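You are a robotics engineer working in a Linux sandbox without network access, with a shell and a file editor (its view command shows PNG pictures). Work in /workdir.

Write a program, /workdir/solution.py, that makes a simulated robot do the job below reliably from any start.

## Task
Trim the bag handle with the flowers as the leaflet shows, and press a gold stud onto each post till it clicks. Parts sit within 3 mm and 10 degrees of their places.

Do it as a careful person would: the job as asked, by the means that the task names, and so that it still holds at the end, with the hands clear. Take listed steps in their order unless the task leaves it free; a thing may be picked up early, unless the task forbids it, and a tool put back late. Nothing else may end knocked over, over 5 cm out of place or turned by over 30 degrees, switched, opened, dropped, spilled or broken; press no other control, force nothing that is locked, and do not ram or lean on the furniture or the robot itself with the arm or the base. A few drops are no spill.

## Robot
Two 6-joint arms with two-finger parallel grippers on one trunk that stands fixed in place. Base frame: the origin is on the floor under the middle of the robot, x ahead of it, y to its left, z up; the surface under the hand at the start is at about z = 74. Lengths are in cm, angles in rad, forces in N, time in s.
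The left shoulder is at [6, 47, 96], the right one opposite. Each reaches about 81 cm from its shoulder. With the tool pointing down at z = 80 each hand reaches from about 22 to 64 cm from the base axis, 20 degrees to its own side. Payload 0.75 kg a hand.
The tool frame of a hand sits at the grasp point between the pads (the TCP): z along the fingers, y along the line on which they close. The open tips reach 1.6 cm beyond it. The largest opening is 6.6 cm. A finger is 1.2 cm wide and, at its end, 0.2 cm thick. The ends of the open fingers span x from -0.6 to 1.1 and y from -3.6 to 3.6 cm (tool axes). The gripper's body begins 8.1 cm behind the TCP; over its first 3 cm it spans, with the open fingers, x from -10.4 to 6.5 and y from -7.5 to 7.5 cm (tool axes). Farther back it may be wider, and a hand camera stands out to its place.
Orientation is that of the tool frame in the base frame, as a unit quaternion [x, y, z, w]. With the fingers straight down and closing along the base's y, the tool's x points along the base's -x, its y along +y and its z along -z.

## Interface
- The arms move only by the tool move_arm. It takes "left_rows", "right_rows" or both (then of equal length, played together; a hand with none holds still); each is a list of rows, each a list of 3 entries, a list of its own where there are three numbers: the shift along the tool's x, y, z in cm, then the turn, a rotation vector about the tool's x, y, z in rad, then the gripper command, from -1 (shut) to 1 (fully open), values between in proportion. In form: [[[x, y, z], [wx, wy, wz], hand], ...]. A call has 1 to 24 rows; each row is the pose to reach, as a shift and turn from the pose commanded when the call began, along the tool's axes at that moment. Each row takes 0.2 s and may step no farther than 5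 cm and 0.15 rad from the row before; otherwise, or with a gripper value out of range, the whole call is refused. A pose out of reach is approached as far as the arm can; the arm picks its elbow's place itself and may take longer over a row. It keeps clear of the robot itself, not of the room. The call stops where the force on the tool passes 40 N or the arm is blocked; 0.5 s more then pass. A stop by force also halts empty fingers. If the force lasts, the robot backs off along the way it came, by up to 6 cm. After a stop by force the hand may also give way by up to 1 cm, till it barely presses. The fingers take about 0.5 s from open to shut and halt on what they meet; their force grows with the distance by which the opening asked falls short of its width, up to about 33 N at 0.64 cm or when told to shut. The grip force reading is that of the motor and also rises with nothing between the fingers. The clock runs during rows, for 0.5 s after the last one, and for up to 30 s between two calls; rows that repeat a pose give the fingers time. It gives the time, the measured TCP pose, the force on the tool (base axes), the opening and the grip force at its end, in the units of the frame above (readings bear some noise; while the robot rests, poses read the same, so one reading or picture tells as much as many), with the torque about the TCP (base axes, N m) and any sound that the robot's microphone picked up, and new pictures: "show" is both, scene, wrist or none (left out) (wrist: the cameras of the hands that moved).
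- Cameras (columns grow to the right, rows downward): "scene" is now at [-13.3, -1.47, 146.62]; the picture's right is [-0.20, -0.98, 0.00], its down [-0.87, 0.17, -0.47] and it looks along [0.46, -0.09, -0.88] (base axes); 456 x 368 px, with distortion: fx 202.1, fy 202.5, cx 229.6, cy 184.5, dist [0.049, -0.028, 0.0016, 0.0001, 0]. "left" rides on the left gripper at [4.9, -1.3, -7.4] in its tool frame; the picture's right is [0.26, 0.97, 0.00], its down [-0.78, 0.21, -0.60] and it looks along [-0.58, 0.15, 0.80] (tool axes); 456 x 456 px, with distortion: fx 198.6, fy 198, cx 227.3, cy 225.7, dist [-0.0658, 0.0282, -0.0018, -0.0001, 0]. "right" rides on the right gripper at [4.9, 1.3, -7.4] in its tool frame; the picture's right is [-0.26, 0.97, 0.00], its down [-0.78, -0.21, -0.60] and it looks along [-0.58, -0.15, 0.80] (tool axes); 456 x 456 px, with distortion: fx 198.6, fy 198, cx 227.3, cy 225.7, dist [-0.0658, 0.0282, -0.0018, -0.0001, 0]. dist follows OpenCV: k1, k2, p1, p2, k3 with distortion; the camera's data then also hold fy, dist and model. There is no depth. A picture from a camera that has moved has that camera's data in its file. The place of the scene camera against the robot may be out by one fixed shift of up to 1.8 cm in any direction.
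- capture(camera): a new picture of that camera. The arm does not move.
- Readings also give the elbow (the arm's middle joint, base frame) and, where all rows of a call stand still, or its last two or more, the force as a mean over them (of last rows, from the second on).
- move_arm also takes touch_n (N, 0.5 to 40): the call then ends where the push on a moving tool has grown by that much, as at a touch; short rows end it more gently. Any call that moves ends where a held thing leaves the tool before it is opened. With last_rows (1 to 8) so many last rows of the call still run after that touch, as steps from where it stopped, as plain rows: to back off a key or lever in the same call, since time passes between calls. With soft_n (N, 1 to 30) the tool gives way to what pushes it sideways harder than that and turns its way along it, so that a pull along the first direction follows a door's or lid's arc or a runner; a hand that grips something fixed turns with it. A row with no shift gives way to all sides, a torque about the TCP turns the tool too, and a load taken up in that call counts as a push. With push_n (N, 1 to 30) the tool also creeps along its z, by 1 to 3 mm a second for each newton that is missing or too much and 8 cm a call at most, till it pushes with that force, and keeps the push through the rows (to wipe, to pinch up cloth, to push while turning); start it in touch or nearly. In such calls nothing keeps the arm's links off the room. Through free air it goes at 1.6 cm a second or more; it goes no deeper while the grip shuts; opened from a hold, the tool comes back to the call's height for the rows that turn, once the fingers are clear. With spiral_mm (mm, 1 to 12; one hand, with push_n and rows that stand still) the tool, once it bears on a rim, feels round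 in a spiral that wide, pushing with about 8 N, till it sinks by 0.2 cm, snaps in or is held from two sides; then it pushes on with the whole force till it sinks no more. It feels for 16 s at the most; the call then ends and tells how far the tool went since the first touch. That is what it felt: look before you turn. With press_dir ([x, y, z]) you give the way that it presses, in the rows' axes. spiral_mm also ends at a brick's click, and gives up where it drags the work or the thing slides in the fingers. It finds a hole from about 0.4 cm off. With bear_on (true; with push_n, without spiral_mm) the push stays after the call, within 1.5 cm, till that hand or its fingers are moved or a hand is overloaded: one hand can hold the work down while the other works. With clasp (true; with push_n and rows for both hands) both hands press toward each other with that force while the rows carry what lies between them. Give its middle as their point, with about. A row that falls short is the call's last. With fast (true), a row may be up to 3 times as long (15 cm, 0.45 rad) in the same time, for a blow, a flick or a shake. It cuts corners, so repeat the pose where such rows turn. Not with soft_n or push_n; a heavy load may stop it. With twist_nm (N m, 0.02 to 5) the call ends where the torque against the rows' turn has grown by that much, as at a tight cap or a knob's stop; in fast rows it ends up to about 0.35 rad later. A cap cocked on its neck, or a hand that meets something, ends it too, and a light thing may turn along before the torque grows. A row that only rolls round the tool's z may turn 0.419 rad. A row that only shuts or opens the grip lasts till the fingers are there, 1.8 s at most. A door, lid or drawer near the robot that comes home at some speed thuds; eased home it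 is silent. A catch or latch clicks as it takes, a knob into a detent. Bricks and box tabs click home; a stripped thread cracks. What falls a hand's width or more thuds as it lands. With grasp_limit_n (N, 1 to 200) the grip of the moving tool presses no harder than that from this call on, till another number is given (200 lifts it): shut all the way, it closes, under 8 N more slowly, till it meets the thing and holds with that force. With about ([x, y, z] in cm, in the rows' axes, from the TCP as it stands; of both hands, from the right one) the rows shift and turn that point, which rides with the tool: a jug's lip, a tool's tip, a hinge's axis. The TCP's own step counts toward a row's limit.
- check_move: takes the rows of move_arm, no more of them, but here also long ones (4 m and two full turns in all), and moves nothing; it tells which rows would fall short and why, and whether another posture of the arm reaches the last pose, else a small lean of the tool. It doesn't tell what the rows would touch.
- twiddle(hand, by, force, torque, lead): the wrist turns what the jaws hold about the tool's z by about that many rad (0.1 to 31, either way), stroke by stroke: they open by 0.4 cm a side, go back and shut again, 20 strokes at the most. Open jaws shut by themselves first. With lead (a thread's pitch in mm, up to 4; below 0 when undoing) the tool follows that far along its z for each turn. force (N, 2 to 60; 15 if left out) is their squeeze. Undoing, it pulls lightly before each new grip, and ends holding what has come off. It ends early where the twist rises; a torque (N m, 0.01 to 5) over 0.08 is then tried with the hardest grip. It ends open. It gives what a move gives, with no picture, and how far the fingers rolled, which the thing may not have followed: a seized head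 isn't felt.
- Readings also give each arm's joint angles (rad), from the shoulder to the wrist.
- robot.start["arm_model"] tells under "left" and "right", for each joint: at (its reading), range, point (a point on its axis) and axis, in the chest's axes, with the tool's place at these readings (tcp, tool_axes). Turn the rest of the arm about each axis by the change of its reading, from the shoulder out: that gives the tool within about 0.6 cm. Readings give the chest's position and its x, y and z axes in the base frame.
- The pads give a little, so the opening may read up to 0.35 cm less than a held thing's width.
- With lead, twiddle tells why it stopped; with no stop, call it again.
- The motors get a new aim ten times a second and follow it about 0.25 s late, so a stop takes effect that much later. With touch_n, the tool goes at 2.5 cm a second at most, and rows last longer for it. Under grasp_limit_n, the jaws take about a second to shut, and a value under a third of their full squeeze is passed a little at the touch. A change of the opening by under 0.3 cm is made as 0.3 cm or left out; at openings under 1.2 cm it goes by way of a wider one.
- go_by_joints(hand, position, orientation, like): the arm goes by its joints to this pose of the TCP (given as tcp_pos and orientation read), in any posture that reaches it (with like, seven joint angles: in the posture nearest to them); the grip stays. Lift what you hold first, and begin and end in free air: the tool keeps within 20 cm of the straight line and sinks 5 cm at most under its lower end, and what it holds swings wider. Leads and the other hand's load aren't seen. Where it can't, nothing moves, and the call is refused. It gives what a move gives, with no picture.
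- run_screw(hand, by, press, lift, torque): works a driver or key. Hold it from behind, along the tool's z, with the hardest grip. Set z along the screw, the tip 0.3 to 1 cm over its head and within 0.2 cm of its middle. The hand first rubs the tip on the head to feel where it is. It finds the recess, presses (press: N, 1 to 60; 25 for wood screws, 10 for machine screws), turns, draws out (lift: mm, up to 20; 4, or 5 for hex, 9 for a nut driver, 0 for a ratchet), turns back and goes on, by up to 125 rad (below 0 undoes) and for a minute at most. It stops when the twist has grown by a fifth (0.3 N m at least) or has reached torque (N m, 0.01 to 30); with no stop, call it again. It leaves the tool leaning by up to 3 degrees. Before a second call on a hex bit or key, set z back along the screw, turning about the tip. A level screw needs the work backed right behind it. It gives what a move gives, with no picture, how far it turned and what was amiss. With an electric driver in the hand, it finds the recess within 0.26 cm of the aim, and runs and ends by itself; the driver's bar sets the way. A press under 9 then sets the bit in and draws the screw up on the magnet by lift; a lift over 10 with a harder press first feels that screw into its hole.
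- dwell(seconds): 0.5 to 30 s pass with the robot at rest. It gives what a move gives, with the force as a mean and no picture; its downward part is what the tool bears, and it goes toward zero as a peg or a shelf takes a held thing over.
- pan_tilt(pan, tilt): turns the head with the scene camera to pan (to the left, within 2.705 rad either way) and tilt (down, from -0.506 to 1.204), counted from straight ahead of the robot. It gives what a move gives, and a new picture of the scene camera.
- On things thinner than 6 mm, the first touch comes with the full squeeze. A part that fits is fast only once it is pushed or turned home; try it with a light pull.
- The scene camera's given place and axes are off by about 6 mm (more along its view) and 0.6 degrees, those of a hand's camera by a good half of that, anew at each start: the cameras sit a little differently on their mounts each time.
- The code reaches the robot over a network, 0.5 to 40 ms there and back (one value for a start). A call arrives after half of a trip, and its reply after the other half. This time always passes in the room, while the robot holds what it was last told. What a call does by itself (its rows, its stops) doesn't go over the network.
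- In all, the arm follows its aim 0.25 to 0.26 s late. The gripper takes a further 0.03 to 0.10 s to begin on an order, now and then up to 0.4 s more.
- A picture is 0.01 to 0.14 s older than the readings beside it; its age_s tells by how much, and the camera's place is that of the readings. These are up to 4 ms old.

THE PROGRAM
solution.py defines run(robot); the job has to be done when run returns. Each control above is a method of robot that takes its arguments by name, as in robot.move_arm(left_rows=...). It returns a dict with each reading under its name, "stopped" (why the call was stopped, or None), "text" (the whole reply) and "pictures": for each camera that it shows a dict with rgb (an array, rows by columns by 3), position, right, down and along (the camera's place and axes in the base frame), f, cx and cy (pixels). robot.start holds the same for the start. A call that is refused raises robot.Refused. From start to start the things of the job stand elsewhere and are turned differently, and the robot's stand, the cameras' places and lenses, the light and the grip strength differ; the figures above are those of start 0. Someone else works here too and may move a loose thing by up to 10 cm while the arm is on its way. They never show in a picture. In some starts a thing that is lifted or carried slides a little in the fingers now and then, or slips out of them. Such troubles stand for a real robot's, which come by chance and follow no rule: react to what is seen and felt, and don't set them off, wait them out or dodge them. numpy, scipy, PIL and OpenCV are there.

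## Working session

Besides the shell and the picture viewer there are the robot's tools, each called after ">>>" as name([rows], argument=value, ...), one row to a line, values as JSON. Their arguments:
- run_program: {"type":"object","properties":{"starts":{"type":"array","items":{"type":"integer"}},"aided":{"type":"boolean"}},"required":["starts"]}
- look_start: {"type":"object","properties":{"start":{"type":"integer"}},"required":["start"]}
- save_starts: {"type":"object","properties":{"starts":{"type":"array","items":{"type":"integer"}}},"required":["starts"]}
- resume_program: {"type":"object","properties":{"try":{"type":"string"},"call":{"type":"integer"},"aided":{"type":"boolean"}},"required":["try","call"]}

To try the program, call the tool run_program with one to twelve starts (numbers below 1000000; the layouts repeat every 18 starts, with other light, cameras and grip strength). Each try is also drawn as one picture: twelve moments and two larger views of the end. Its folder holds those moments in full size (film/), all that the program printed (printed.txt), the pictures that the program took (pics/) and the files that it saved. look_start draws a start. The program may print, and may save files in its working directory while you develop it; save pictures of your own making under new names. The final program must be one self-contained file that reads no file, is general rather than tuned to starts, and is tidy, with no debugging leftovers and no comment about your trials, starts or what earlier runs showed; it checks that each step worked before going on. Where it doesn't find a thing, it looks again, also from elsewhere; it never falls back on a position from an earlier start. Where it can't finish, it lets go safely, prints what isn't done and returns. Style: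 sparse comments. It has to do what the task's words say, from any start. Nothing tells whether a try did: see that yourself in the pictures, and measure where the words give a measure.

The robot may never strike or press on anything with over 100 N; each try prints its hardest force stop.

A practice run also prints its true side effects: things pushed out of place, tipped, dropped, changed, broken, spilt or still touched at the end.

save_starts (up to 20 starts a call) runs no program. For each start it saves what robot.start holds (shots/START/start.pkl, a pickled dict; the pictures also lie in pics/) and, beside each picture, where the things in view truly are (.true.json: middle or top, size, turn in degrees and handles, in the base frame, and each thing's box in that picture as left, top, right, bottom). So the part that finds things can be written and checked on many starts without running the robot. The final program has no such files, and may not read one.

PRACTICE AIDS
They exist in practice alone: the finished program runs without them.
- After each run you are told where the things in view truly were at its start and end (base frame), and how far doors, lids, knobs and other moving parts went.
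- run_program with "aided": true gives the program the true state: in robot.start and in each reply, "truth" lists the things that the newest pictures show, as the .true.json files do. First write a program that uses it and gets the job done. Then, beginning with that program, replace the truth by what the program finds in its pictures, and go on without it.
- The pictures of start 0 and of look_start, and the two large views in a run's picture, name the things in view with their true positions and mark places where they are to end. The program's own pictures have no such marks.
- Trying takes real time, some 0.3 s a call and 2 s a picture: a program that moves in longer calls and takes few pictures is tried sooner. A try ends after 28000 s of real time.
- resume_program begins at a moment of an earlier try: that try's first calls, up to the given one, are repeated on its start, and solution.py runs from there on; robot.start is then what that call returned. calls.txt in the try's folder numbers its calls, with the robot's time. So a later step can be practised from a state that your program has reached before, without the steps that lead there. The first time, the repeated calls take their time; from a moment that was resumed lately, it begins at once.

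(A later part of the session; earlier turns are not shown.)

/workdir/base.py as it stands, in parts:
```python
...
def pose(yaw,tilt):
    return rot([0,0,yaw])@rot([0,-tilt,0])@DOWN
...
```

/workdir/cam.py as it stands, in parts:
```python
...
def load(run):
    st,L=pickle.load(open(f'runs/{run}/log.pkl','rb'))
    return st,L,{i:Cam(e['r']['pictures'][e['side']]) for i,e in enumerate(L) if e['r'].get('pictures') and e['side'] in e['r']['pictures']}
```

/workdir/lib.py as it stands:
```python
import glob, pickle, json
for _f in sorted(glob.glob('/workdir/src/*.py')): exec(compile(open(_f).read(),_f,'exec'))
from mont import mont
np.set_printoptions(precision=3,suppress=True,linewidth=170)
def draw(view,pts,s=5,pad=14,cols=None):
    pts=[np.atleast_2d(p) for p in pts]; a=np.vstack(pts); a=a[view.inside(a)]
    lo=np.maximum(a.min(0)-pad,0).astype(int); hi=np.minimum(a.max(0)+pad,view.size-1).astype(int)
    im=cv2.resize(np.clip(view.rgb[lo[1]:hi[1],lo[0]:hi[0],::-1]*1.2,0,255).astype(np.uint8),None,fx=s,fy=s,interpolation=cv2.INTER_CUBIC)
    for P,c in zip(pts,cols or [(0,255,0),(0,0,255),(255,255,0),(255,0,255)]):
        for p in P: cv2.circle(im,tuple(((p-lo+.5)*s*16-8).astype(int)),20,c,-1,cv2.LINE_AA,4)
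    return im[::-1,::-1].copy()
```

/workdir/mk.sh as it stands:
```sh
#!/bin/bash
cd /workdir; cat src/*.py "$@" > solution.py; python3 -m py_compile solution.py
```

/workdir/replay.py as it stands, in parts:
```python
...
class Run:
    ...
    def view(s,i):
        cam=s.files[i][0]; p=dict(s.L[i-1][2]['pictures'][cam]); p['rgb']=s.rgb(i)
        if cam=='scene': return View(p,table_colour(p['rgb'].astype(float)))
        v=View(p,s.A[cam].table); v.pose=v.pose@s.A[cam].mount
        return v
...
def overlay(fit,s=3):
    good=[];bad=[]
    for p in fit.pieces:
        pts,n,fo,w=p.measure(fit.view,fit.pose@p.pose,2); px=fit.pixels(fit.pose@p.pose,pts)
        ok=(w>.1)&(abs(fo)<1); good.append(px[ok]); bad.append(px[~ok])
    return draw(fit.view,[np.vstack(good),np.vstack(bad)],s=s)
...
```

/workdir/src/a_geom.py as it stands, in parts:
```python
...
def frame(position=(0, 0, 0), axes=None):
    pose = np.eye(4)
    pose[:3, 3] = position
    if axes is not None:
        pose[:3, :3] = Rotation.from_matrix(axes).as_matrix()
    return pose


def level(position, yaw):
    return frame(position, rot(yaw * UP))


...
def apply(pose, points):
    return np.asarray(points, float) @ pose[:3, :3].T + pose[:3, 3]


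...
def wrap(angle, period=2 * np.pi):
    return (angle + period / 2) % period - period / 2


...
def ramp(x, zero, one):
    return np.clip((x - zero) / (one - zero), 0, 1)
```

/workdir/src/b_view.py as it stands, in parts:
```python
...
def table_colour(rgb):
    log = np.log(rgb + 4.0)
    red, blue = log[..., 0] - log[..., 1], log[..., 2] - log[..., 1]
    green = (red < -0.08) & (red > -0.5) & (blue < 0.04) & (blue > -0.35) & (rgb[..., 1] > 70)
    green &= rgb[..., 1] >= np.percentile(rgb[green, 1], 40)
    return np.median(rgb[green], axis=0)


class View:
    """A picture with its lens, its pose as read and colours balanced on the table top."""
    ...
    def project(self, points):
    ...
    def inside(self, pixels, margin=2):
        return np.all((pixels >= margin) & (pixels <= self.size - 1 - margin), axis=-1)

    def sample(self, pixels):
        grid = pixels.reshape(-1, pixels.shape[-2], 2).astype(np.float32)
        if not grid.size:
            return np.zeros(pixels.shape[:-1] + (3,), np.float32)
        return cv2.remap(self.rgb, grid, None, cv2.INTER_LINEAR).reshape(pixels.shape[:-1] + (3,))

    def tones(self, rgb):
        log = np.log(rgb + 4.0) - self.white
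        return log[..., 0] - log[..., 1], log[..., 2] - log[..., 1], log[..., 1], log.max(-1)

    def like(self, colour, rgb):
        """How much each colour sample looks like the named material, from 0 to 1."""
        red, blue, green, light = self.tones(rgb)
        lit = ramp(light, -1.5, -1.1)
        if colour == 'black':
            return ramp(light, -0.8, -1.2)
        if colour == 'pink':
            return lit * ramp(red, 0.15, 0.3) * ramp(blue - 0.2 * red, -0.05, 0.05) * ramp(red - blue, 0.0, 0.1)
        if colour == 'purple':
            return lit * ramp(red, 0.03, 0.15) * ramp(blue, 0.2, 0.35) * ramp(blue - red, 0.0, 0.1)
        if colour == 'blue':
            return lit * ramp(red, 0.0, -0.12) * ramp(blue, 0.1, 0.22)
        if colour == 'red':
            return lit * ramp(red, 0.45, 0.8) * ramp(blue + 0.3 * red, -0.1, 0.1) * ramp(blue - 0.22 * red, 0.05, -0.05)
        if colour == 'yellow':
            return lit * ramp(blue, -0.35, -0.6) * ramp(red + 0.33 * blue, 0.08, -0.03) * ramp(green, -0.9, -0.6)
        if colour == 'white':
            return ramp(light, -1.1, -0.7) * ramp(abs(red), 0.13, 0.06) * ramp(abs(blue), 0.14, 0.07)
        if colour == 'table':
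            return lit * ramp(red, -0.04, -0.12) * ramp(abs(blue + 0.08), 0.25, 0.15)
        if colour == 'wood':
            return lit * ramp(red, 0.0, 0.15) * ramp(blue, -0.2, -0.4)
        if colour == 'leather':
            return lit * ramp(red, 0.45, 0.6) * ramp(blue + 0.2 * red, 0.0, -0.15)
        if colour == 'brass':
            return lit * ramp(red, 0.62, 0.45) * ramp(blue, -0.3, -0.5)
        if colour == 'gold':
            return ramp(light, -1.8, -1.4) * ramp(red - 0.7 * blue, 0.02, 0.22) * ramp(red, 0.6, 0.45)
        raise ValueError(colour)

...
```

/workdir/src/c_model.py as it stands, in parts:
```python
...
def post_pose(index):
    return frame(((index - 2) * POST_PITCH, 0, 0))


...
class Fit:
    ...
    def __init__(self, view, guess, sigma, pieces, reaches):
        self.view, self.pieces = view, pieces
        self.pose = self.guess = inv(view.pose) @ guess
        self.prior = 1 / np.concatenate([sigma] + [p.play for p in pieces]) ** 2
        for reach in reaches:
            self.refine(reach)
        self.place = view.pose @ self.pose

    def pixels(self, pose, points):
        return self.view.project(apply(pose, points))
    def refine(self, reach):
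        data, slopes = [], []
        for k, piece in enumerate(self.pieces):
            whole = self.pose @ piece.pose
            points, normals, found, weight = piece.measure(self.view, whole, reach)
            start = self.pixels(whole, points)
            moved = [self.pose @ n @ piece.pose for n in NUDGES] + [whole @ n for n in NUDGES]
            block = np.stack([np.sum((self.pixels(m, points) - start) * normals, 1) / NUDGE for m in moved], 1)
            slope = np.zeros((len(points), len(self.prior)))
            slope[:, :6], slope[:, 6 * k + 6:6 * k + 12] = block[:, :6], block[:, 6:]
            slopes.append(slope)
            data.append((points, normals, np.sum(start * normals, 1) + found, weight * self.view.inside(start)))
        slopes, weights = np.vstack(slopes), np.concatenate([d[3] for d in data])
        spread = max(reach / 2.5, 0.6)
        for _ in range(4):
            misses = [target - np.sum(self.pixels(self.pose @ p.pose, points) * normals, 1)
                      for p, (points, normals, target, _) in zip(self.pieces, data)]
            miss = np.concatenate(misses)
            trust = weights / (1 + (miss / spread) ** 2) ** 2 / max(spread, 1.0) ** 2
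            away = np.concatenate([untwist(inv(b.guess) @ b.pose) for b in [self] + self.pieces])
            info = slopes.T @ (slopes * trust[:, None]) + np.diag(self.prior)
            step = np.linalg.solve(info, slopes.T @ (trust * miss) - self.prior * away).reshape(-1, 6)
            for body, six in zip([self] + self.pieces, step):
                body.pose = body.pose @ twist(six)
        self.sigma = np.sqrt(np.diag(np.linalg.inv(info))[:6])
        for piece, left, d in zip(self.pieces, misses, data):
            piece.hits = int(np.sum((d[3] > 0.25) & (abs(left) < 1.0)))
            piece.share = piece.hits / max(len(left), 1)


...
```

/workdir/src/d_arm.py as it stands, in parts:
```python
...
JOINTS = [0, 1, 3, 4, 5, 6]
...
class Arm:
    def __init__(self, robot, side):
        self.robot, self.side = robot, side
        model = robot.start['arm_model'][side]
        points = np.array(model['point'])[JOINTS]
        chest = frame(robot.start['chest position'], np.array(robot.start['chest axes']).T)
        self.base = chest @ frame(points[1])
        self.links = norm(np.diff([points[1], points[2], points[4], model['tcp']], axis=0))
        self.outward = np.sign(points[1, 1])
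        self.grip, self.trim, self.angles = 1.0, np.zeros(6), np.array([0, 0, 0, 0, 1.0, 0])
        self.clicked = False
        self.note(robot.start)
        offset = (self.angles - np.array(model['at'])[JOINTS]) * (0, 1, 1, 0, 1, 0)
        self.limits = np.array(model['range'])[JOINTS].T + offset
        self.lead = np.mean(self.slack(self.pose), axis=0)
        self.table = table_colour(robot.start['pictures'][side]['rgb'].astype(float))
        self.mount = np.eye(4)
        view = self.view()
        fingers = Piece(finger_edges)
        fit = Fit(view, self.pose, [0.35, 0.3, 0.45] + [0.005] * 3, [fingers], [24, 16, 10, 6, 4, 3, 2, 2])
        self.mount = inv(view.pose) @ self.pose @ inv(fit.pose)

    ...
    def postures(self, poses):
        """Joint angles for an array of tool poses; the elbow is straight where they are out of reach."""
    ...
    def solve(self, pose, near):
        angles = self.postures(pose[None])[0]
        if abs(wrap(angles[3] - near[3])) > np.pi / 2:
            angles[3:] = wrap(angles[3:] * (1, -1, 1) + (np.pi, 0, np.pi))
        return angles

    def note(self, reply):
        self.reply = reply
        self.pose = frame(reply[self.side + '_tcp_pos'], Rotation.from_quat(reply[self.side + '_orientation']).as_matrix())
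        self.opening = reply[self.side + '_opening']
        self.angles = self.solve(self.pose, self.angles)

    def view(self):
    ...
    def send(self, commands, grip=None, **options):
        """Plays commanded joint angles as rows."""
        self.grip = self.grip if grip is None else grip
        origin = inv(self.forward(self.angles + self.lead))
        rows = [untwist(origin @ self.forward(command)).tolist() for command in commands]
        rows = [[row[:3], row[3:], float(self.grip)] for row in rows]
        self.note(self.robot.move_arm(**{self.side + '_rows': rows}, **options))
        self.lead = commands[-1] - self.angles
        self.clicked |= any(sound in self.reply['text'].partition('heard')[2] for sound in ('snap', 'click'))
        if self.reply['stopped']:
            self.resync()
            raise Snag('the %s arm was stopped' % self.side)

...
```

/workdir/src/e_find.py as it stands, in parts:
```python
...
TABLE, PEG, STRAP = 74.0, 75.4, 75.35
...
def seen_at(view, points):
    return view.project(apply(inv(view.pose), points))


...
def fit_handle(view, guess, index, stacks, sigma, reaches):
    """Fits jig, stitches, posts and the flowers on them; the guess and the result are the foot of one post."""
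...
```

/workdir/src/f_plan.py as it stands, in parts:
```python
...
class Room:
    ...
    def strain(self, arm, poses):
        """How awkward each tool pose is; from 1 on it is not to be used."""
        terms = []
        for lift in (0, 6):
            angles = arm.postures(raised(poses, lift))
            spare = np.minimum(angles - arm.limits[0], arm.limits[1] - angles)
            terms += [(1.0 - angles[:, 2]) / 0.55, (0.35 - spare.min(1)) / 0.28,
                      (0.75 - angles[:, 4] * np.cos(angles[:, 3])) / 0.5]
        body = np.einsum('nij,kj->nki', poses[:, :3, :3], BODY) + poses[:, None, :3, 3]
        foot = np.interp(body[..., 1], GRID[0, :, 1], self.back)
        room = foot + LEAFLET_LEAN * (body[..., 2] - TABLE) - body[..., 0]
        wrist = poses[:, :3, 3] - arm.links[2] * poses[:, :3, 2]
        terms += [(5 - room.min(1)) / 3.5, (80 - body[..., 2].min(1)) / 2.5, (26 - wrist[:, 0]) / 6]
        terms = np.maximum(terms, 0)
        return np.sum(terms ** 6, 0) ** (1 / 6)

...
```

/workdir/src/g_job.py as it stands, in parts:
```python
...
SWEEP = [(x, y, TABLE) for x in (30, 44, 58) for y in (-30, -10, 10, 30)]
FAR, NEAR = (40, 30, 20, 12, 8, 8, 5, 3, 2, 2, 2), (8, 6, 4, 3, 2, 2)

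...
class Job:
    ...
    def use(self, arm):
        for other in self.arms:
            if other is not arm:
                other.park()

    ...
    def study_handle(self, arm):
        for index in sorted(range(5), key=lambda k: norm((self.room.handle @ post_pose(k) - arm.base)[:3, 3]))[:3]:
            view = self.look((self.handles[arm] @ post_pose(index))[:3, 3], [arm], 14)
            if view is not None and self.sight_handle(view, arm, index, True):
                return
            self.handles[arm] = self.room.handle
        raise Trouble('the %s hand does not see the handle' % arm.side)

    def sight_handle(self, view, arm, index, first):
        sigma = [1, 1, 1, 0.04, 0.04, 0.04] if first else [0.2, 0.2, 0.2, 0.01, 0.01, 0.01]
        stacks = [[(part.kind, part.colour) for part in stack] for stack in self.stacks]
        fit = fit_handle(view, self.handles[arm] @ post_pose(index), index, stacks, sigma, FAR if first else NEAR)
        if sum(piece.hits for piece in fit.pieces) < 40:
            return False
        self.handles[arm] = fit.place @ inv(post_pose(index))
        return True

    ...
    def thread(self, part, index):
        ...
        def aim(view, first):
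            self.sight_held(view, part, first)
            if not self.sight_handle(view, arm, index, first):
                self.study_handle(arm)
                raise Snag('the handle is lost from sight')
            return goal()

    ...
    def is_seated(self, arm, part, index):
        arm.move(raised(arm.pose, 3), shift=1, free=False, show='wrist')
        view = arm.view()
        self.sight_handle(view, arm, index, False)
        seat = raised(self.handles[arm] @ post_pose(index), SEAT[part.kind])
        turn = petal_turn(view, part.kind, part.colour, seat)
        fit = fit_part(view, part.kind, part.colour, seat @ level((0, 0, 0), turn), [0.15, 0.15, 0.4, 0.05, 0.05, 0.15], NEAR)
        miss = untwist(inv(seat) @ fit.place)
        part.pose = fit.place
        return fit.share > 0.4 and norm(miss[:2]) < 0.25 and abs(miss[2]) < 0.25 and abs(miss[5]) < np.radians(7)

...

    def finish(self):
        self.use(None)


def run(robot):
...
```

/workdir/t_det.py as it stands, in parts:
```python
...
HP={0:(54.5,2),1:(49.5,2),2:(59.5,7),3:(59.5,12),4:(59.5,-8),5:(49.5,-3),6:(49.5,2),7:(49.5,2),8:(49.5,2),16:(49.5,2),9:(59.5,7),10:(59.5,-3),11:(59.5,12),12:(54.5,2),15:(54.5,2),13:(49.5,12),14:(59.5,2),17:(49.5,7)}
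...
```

View /workdir/v/a.png

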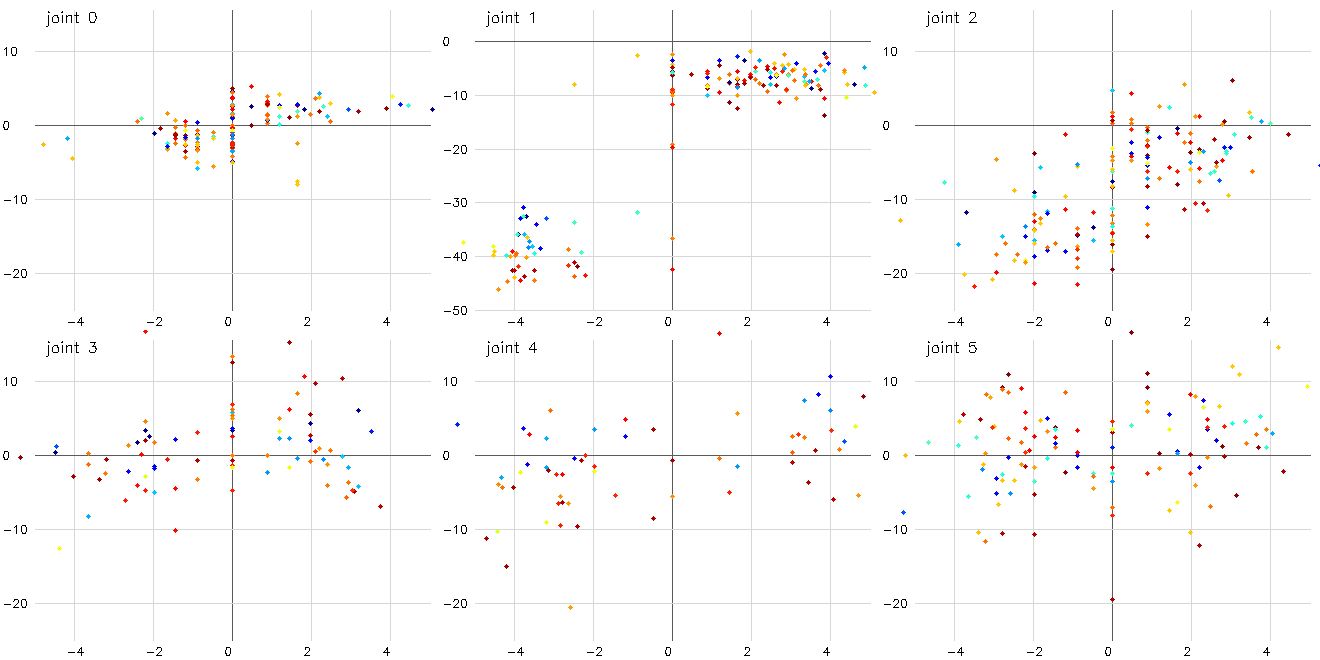

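```bash
cd /workdir && python3 - <<'E'
def sub(f,a,b):
    s=open(f).read(); assert a in s,(f,a); open(f,'w').write(s.replace(a,b))
sub('src/f_plan.py',"(0.75 - angles[:, 4] * np.cos(angles[:, 3])) / 0.5]","(0.75 - angles[:, 4] * np.cos(angles[:, 3])) / 0.5, abs(angles[:, 5]) / 1.9]")
sub('src/d_arm.py','''        angles = self.postures(pose[None])[0]
        if abs(wrap(angles[3] - near[3])) > np.pi / 2:
            angles[3:] = wrap(angles[3:] * (1, -1, 1) + (np.pi, 0, np.pi))
        return angles
''','''        angles = self.postures(pose[None])[0]
        if near[4] < 0 if abs(near[4]) > 0.2 else abs(wrap(angles[3] - near[3])) > np.pi / 2:
            angles[3:] = wrap(angles[3:] * (1, -1, 1) + (np.pi, 0, np.pi))
        return angles
''')
sub('src/d_arm.py',"        self.angles = self.solve(self.pose, self.angles)\n","        self.angles = self.solve(self.pose, np.array(reply[self.side + '_joint angles'])[JOINTS] * self.signs)\n")
sub('src/d_arm.py',"        self.grip, self.trim, self.angles = 1.0, np.zeros(6), np.array([0, 0, 0, 0, 1.0, 0])\n","        self.signs = np.array([-self.outward, 1, 1, -self.outward, 1, -self.outward])\n        self.grip, self.trim = 1.0, np.zeros(6)\n")
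sub('src/d_arm.py',"        if self.reply['stopped']:\n","        if self.reply['stopped'] or 'out of reach' in self.reply['text']:\n")
sub('src/c_model.py',"(d[3] > 0.25)","(d[3] > 0.15)")
sub('src/g_job.py',"self.sight_handle(view, arm, index, True):\n                return","self.sight_handle(view, arm, index, WIDE):\n                return")
sub('src/g_job.py','''    def sight_handle(self, view, arm, index, first):
        sigma = [1, 1, 1, 0.04, 0.04, 0.04] if first else [0.2, 0.2, 0.2, 0.01, 0.01, 0.01]
        stacks = [[(part.kind, part.colour) for part in stack] for stack in self.stacks]
        fit = fit_handle(view, self.handles[arm] @ post_pose(index), index, stacks, sigma, FAR if first else NEAR)
        if sum(piece.hits for piece in fit.pieces) < 40:
            return False
''','''    def sight_handle(self, view, arm, index, offsets=()):
        """Corrects where the arm has the handle; with offsets, from several rough guesses."""
        stacks = [[(part.kind, part.colour) for part in stack] for stack in self.stacks]
        guess = self.handles[arm] @ post_pose(index)
        fits = [fit_handle(view, guess @ frame(offset), index, stacks, [1, 1, 1, 0.04, 0.04, 0.04], FAR) for offset in offsets]
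        fits = fits or [fit_handle(view, guess, index, stacks, [0.2, 0.2, 0.2, 0.01, 0.01, 0.01], NEAR)]
        fit = max(fits, key=lambda fit: fit.hits)
        if fit.hits < (70 if offsets else 25):
            return False
''')
sub('src/c_model.py',"        self.place = view.pose @ self.pose\n","        self.place = view.pose @ self.pose\n        self.hits = sum(piece.hits for piece in pieces)\n")
sub('src/g_job.py',"FAR, NEAR =","ACROSS = [(0, y, 0) for y in (0, -1.4, 1.4)]\nWIDE = [(x, y, 0) for x in (0, -2, 2) for y in (0, -2, 2)]\nFAR, NEAR =")
sub('src/g_job.py',"if not self.sight_handle(view, arm, index, first):","if not self.sight_handle(view, arm, index, ACROSS if first else ()):")
sub('src/g_job.py',"self.sight_handle(view, arm, index, False)","self.sight_handle(view, arm, index)")
sub('src/g_job.py',"    def finish(self):\n        self.use(None)\n","    def finish(self):\n        if self.grip is None:\n            self.use(None)\n")
E
cat > t_hand.py <<'E'
from replay import *
for run,idx in (('014_start8',(6,8,18)),('014_start14',(6,8))):
  R=Run(run)
  for i in idx:
    f=R.fits(i,'handle')[0]; guess,index,stacks,sig,re=f[3]; v=R.view(i)
    res=[fit_handle(v,guess@frame(o),index,stacks,sig,re) for o in WIDE]
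    print(run,i,[(f.hits,f.place[:2,3].round(1).tolist()) for f in res])
    b=max(res,key=lambda f:f.hits); print('   best',[p.hits for p in b.pieces],b.place[:3,3])
E
python3 t_hand.py
```

```text
014_start8 6 [(105, [46.8, -9.6]), (79, [46.3, -9.1]), (238, [49.6, -9.5]), (86, [46.7, -6.6]), (68, [46.8, -6.7]), (190, [49.5, -6.0]), (98, [46.8, -10.1]), (85, [46.9, -9.7]), (238, [49.6, -9.5])]
   best [101, 132, 0, 0, 1, 3, 1] [49.612 -9.512 75.341]
014_start8 8 [(88, [46.9, 13.3]), (74, [47.0, 12.9]), (274, [49.8, 12.8]), (88, [46.9, 15.8]), (75, [46.2, 15.6]), (252, [49.8, 15.3]), (94, [46.9, 12.8]), (73, [46.3, 12.3]), (274, [49.8, 12.8])]
   best [95, 166, 3, 4, 4, 2, 0] [49.754 12.811 75.556]
014_start8 18 [(33, [47.3, 13.4]), (4, [45.0, 13.4]), (189, [49.7, 13.2]), (34, [47.1, 14.9]), (4, [44.9, 15.3]), (172, [49.7, 15.2]), (34, [47.3, 11.4]), (4, [45.3, 11.5]), (190, [49.7, 13.2])]
   best [97, 89, 4, 0, 0, 0, 0] [49.739 13.201 75.26 ]
014_start14 6 [(99, [60.1, -9.1]), (48, [57.4, -8.9]), (100, [60.2, -9.1]), (51, [57.9, -8.7]), (49, [57.5, -8.8]), (102, [60.2, -9.0]), (41, [57.4, -11.7]), (40, [57.3, -11.3]), (84, [60.0, -11.1])]
   best [102, 0, 0, 0, 0, 0, 0] [60.165 -9.041 75.961]
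014_start14 8 [(190, [59.3, 12.5]), (76, [56.5, 12.4]), (190, [59.3, 12.5]), (166, [59.2, 15.0]), (75, [56.2, 14.9]), (164, [59.2, 16.5]), (190, [59.3, 12.5]), (81, [56.3, 11.9]), (190, [59.3, 12.5])]
   best [94, 82, 3, 5, 4, 2, 0] [59.275 12.483 75.42 ]
```

```bash
cd /workdir && python3 - <<'E'
from replay import *
R=Run('014_start14'); f=R.fits(6,'handle')[0]; guess,index,stacks,sig,re=f[3]; v=R.view(6)
fit=fit_handle(v,guess,index,stacks,sig,re)
cv2.imwrite('v/a.png',overlay(fit,3))
for y in (0,.7,-.7,3):
  pts=apply(fit.pose,np.linspace((-9,y,0),(-2,y,0),8)); rgb=v.sample(v.project(pts)); print(y,np.array(v.tones(rgb)).mean(1),v.like('leather',rgb))
print(R.A['right'].table,R.A['left'].table)
E
```

```text
0 [ 0.498 -0.497 -0.81  -0.312] [0.318 0.425 0.361 0.    0.689 0.389 0.402 0.506]
0.7 [ 0.472 -0.484 -0.781 -0.308] [0.32  0.455 0.    0.    0.457 0.488 0.374 0.514]
-0.7 [ 0.517 -0.457 -0.833 -0.316] [0.392 0.398 0.413 0.555 0.406 0.435 0.546 0.436]
3 [ 0.257 -0.45  -0.383 -0.126] [0. 0. 0. 0. 0. 0. 0. 0.]
[190. 224. 209.] [155. 188. 175.]
```

View /workdir/v/a.png

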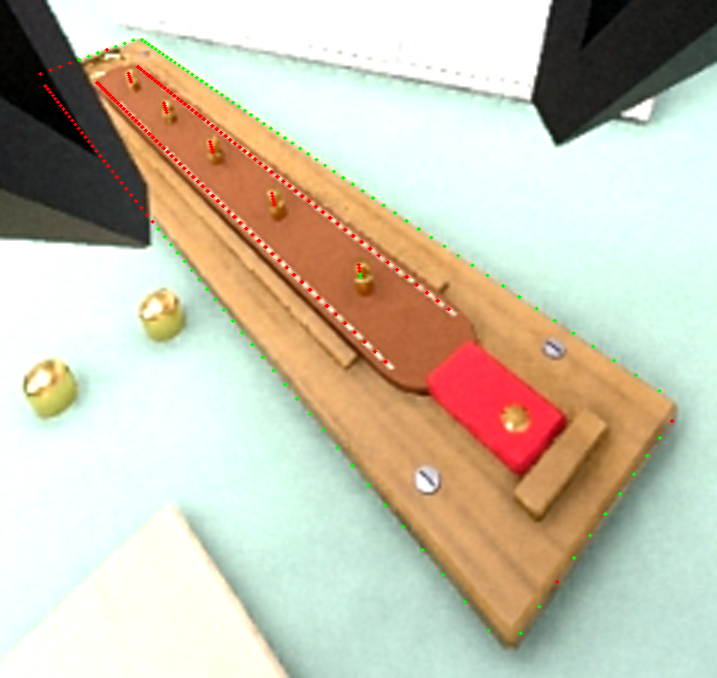

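```bash
cd /workdir && cat > t_sat.py <<'E'
from t_det import *
for k in range(18):
    st=pickle.load(open(f'shots/{k}/start.pkl','rb')); s=''
    h=level(HP[k]+(STRAP,),-np.pi/2)
    for side in ('left','right','scene'):
        p=st['pictures'][side]; t=table_colour(p['rgb'].astype(float)); v=View(p,t)
        g=np.stack(np.meshgrid(np.linspace(-12,12,60),np.linspace(-5,5,40),[0.]),-1).reshape(-1,3)
        px=seen_at(v,apply(h,g)); rgb=v.sample(px[v.inside(px)]); r,b,gr,l=v.tones(rgb); ok=l>-1.3
        r,b=r[ok],b[ok]
        if len(r)<100: s+=' | --'; continue
        q=np.percentile(r,85); m=abs(r-q)<.03
        s+=' | %s n%4d G%3d r%.2f b%.2f'%(side[0],len(r),t[1],q,np.median(b[m]))
    print(k,s)
E
python3 t_sat.py
```

```text
0  | l n1137 G180 r0.56 b-0.73 | r n 538 G179 r0.49 b-0.61 | s n2400 G219 r0.49 b-0.60
1  | l n2120 G168 r0.50 b-0.62 | r n 683 G193 r0.53 b-0.62 | s n2389 G186 r0.52 b-0.65
2  | l n1610 G222 r0.48 b-0.45 | r n1214 G228 r0.47 b-0.42 | s n2390 G235 r0.42 b-0.42
3  | l n1292 G224 r0.49 b-0.53 | r n 445 G180 r0.50 b-0.49 | s n2400 G230 r0.48 b-0.51
4  | l n 440 G201 r0.53 b-0.55 | r n1258 G192 r0.53 b-0.58 | s n2400 G215 r0.49 b-0.54
5  | l n1393 G192 r0.53 b-0.58 | r n1632 G188 r0.55 b-0.60 | s n2400 G217 r0.50 b-0.56
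6  | l n1422 G155 r0.56 b-0.71 | r n1691 G197 r0.53 b-0.62 | s n2400 G187 r0.51 b-0.64
7  | l n1480 G197 r0.53 b-0.56 | r n1423 G227 r0.51 b-0.48 | s n2400 G240 r0.49 b-0.50
8  | l n1755 G163 r0.57 b-0.82 | r n 972 G174 r0.53 b-0.71 | s n2400 G226 r0.52 b-0.68
9  | l n 954 G171 r0.50 b-0.55 | r n 931 G174 r0.55 b-0.65 | s n2400 G186 r0.52 b-0.62
10  | l n 891 G208 r0.52 b-0.64 | r n1517 G109 r0.59 b-0.61 | s n2083 G213 r0.50 b-0.66
11  | l n1384 G241 r0.50 b-0.54 | r n 592 G176 r0.52 b-0.55 | s n2391 G213 r0.50 b-0.54
12  | l n 715 G220 r0.48 b-0.54 | r n 971 G198 r0.53 b-0.56 | s n2400 G150 r0.49 b-0.57
13  | l n2004 G188 r0.54 b-0.65 | r n 888 G195 r0.50 b-0.60 | s n2323 G203 r0.51 b-0.62
14  | l n 976 G188 r0.54 b-0.55 | r n1621 G224 r0.50 b-0.45 | s n2400 G218 r0.46 b-0.46
15  | l n1046 G194 r0.56 b-0.66 | r n 820 G194 r0.56 b-0.65 | s n2400 G185 r0.52 b-0.64
16  | l n1318 G183 r0.53 b-0.59 | r n 983 G165 r0.53 b-0.58 | s n2396 G221 r0.50 b-0.55
17  | l n2255 G200 r0.55 b-0.64 | r n1251 G174 r0.55 b-0.64 | s n2387 G195 r0.52 b-0.63
```

```bash
cd /workdir && cat > sub.py <<'E'
def sub(f,a,b):
    f='/workdir/'+f; s=open(f).read(); assert a in s,(f,a); open(f,'w').write(s.replace(a,b))
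E
python3 - <<'E'
from sub import *
sub('src/b_view.py',"lit * ramp(red, 0.45, 0.6) * ramp(blue + 0.2 * red, 0.0, -0.15)","lit * ramp(red + 0.33 * blue, 0.18, 0.26) * ramp(blue + 0.2 * red, 0.0, -0.15)")
sub('src/b_view.py',"lit * ramp(red, 0.62, 0.45) * ramp(blue, -0.3, -0.5)","lit * ramp(red + 0.33 * blue, 0.28, 0.18) * ramp(blue, -0.3, -0.5)")
E
python3 t_hand.py | grep best; ./mk.sh dev/hooks.py
```

```text
   best [101, 186, 0, 5, 5, 5, 4] [49.616 -9.514 75.335]
   best [95, 166, 5, 5, 5, 5, 0] [49.759 12.81  75.549]
   best [103, 85, 0, 0, 0, 0, 0] [49.743 12.198 75.227]
   best [100, 108, 0, 0, 0, 1, 5] [60.207 -9.13  75.844]
   best [94, 162, 5, 5, 5, 5, 0] [59.286 12.486 75.412]
```

>>> run_program(starts=[8,14,2,4], aided=true)

```text
start 8: the program ran to its end; ended at 771 s after 412 calls; force stops 0; side effects: none; picture: runs/015_start8/film.png
truly, at the start (base frame, cm): large flower middle [41.0, 17.0, 75.8], turned -47.0 degrees; large flower middle [33.6, 22.1, 75.8], turned -98.0 degrees; large flower middle [40.0, 9.1, 75.8], turned -30.0 degrees; large flower middle [31.5, 6.2, 75.8], turned -64.0 degrees; large flower middle [32.6, 14.2, 75.8], turned -81.0 degrees; small flower middle [32.3, -22.3, 75.8], turned -84.0 degrees; small flower middle [38.2, -26.8, 75.8], turned -33.0 degrees; small flower middle [33.5, -15.8, 75.8], turned -101.0 degrees; small flower middle [39.4, -20.3, 75.8], turned -50.0 degrees; small flower middle [31.0, -28.8, 75.8], turned -67.0 degrees; press stud middle [25.1, -12.3, 74.7], turned 109.0 degrees; press stud middle [33.8, 39.2, 74.7], turned 19.0 degrees; press stud middle [38.6, -7.6, 74.7], turned -106.0 degrees; press stud middle [29.1, -9.4, 74.7], turned -6.0 degrees; large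 peg board middle [36.5, 13.6, 75.0], turned -98.0 degrees; bag handle middle [49.5, 2.0, 75.9], turned -90.0 degrees
truly, at the end (base frame, cm): large flower middle [49.5, 13.2, 75.8], turned -32.0 degrees; large flower middle [49.6, 7.5, 75.8], turned -89.0 degrees; large flower middle [49.5, 1.9, 75.8], turned -30.0 degrees; large flower middle [49.5, -3.7, 75.8], turned -94.0 degrees; large flower middle [49.6, -9.2, 75.8], turned -31.0 degrees; small flower middle [49.6, 1.8, 76.1], turned -90.0 degrees; small flower middle [49.6, -3.7, 76.1], turned -21.0 degrees; press stud middle [25.1, -12.3, 74.7], turned 109.0 degrees; press stud middle [38.6, -7.6, 74.7], turned -106.0 degrees; letter c stamp middle [37.4, -48.7, 76.0], turned -90.0 degrees; letter e stamp middle [43.6, -48.7, 76.0], turned -90.0 degrees; letter a stamp middle [37.4, -53.9, 76.0], turned -90.0 degrees; small peg board middle [35.1, -23.3, 75.0], turned -101.0 degrees; heart stamp middle [43.6, -53.9, 76.0], turned -90.0 degrees; letter m stamp middle [37.4, -59.1, 76.0], turned -90.0 degrees; type board middle [40.5, -56.5, 74.3], turned -90.0 degrees
244 snag a gold stud is lost from sight
246 snag a gold stud has moved
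263 snag a gold stud missed its post
272 snag a gold stud missed its post
321 snag a gold stud missed its post
341 snag the left arm was stopped
347 snag the left arm was stopped
353 snag the left arm was stopped
359 snag the left arm was stopped
365 snag the left arm was stopped
371 snag the left arm was stopped
377 snag the left arm was stopped
384 snag the left arm was stopped
390 snag the left arm was stopped
396 snag the left arm was stopped
403 snag the left arm was stopped
409 snag the left arm was stopped
Not done: a gold stud would not go onto post 3
calls 412 cpu 65

start 14: the program ran to its end; ended at 864 s after 302 calls; force stops 0; side effects: none; picture: runs/015_start14/film.png
truly, at the start (base frame, cm): large flower middle [50.6, 22.6, 75.8], turned -47.0 degrees; large flower middle [43.2, 27.7, 75.8], turned -98.0 degrees; large flower middle [49.5, 14.7, 75.8], turned -30.0 degrees; large flower middle [41.0, 11.9, 75.8], turned -64.0 degrees; large flower middle [42.1, 19.8, 75.8], turned -81.0 degrees; small flower middle [42.8, -20.7, 75.8], turned -68.0 degrees; small flower middle [49.8, -23.3, 75.8], turned -17.0 degrees; small flower middle [42.2, -14.1, 75.8], turned -85.0 degrees; small flower middle [49.1, -16.8, 75.8], turned -34.0 degrees; small flower middle [43.5, -27.3, 75.8], turned -51.0 degrees; press stud middle [37.7, 34.6, 74.7], turned 67.0 degrees; press stud middle [38.0, -1.6, 74.7], turned -106.0 degrees; press stud middle [49.6, -4.2, 74.7], turned 179.0 degrees; press stud middle [34.1, 24.5, 74.7], turned -36.0 degrees; press stud middle [53.7, -4.1, 74.7], turned 90.0 degrees; large peg board middle [46.1, 19.2, 75.0], turned -98.0 degrees
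truly, at the end (base frame, cm): large flower middle [59.6, 13.2, 75.8], turned -90.0 degrees; large flower middle [59.5, 7.7, 75.8], turned -91.0 degrees; large flower middle [59.6, 2.1, 75.8], turned 30.0 degrees; large flower middle [59.5, -3.5, 75.8], turned -89.0 degrees; large flower middle [46.2, 0.6, 74.7], turned -131.0 degrees; small flower middle [42.8, -20.7, 75.8], turned -68.0 degrees; small flower middle [49.8, -23.3, 75.8], turned -17.0 degrees; small flower middle [42.2, -14.1, 75.8], turned -85.0 degrees; small flower middle [49.1, -16.8, 75.8], turned -34.0 degrees; small flower middle [43.5, -27.3, 75.8], turned -51.0 degrees; press stud middle [38.0, -1.6, 74.7], turned -106.0 degrees; press stud middle [47.8, 2.4, 74.7], turned -176.0 degrees; press stud middle [34.1, 24.5, 74.7], turned -36.0 degrees; press stud middle [53.7, -4.1, 74.7], turned 90.0 degrees; letter c stamp middle [47.4, -48.7, 76.0], turned -90.0 degrees; letter a stamp middle [47.4, -53.9, 76.0], turned -90.0 degrees
69 snag the large blue flower missed its post
80 snag the large white flower is out of reach
82 snag the left arm was stopped
84 snag the left arm was stopped
86 snag the left arm was stopped
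88 snag the left arm was stopped
90 snag the left arm was stopped
92 snag the left arm was stopped
94 snag the left arm was stopped
96 snag the left arm was stopped
98 snag the left arm was stopped
183 snag the large yellow flower has moved
197 snag the large yellow flower has moved
211 snag the large yellow flower has moved
225 snag the large yellow flower has moved
239 snag the large yellow flower has moved
253 snag the large yellow flower has moved
258 snag the large yellow flower has moved
273 snag the large yellow flower has moved
287 snag the large yellow flower has moved
301 snag the large yellow flower has moved
Not done: the large yellow flower would not go onto post 5
calls 302 cpu 37

start 2: the program ran to its end; ended at 12 s after 7 calls; force stops 0; side effects: none; picture: runs/015_start2/film.png
truly, at the start (base frame, cm): large flower middle [47.8, 35.8, 75.8], turned -30.0 degrees; large flower middle [39.3, 38.5, 75.8], turned -81.0 degrees; large flower middle [49.0, 27.9, 75.8], turned -13.0 degrees; large flower middle [41.8, 22.7, 75.8], turned -47.0 degrees; large flower middle [40.5, 30.6, 75.8], turned -64.0 degrees; small flower middle [43.6, -18.4, 75.8], turned -75.0 degrees; small flower middle [50.2, -21.8, 75.8], turned -24.0 degrees; small flower middle [43.8, -11.8, 75.8], turned -92.0 degrees; small flower middle [50.4, -15.3, 75.8], turned -41.0 degrees; small flower middle [43.4, -24.9, 75.8], turned -58.0 degrees; press stud middle [41.0, -6.0, 74.7], turned -38.0 degrees; press stud middle [33.5, 34.1, 74.7], turned -9.0 degrees; press stud middle [36.9, -0.4, 74.7], turned -110.0 degrees; press stud middle [42.2, 14.0, 74.7], turned -170.0 degrees; press stud middle [49.4, 0.0, 74.7], turned -7.0 degrees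; large peg board middle [44.5, 31.2, 75.0], turned -81.0 degrees
truly, at the end (base frame, cm): large flower middle [47.8, 35.8, 75.8], turned -30.0 degrees; large flower middle [39.3, 38.5, 75.8], turned -81.0 degrees; large flower middle [49.0, 27.9, 75.8], turned -13.0 degrees; large flower middle [41.8, 22.7, 75.8], turned -47.0 degrees; large flower middle [40.5, 30.6, 75.8], turned -64.0 degrees; small flower middle [43.6, -18.4, 75.8], turned -75.0 degrees; small flower middle [50.2, -21.8, 75.8], turned -24.0 degrees; small flower middle [43.8, -11.8, 75.8], turned -92.0 degrees; small flower middle [50.4, -15.3, 75.8], turned -41.0 degrees; small flower middle [43.4, -24.9, 75.8], turned -58.0 degrees; press stud middle [41.0, -6.0, 74.7], turned -38.0 degrees; press stud middle [33.5, 34.1, 74.7], turned -9.0 degrees; press stud middle [36.9, -0.4, 74.7], turned -110.0 degrees; press stud middle [42.2, 14.0, 74.7], turned -170.0 degrees; press stud middle [49.4, 0.0, 74.7], turned -7.0 degrees; letter c stamp middle [47.4, -43.7, 76.0], turned -90.0 degrees
Not done: the handle was not found
calls 7 cpu 1

start 4: the program ran to its end; ended at 1061 s after 536 calls; force stops 1, the hardest at 40 N; side effects: none; picture: runs/015_start4/film.png
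truly, at the start (base frame, cm): large flower middle [46.3, 17.2, 75.8], turned -40.0 degrees; large flower middle [38.4, 21.4, 75.8], turned -91.0 degrees; large flower middle [46.1, 9.2, 75.8], turned -23.0 degrees; large flower middle [38.1, 5.4, 75.8], turned -57.0 degrees; large flower middle [38.2, 13.4, 75.8], turned -74.0 degrees; small flower middle [41.4, -30.8, 75.8], turned -59.0 degrees; small flower middle [48.6, -32.3, 75.8], turned -8.0 degrees; small flower middle [39.7, -24.4, 75.8], turned -76.0 degrees; small flower middle [47.0, -25.9, 75.8], turned -25.0 degrees; small flower middle [43.0, -37.2, 75.8], turned -42.0 degrees; press stud middle [45.0, -16.4, 74.7], turned 78.0 degrees; press stud middle [66.8, 8.6, 74.7], turned 178.0 degrees; press stud middle [56.1, 15.9, 74.7], turned -34.0 degrees; press stud middle [34.4, -14.6, 74.7], turned -158.0 degrees; press stud middle [32.1, -27.0, 74.7], turned 38.0 degrees; large peg board middle [42.2, 13.3, 75.0], turned -91.0 degrees
truly, at the end (base frame, cm): large flower middle [59.5, 3.2, 75.8], turned -91.0 degrees; large flower middle [59.4, -2.4, 75.8], turned -88.0 degrees; large flower middle [59.4, -8.1, 75.8], turned -91.0 degrees; large flower middle [59.5, -13.6, 75.8], turned -29.0 degrees; large flower middle [59.4, -19.2, 75.8], turned -89.0 degrees; small flower middle [59.5, 3.2, 76.1], turned -22.0 degrees; small flower middle [59.5, -2.4, 76.1], turned 55.0 degrees; small flower middle [59.4, -8.2, 76.1], turned -94.0 degrees; small flower middle [59.6, -13.7, 76.1], turned -17.0 degrees; press stud middle [59.4, -8.0, 76.8], turned 115.0 degrees; press stud middle [66.8, 8.6, 74.7], turned 178.0 degrees; press stud middle [59.4, 3.2, 76.8], turned -9.0 degrees; press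 stud middle [59.4, -2.4, 76.8], turned 116.0 degrees; small peg board middle [44.3, -30.3, 75.0], turned -76.0 degrees; large peg board middle [42.5, 16.0, 75.0], turned -94.0 degrees; letter c stamp middle [47.4, -58.7, 76.0], turned -90.0 degrees
49 snag the left arm was stopped
53 snag the large blue flower is out of reach
65 snag the right arm was stopped
69 snag the large blue flower has moved
136 snag the right arm was stopped
149 snag the right arm was stopped
162 snag the right arm was stopped
442 snag a gold stud has moved
524 snag a gold stud has moved
525 snag a gold stud is out of reach
526 snag a gold stud is out of reach
527 snag a gold stud is out of reach
528 snag a gold stud is out of reach
529 snag a gold stud is out of reach
530 snag a gold stud is out of reach
531 snag a gold stud is out of reach
532 snag a gold stud is out of reach
533 snag a gold stud is out of reach
534 snag a gold stud is out of reach
535 snag a gold stud is out of reach
Not done: a gold stud would not go onto post 5
calls 536 cpu 81
```

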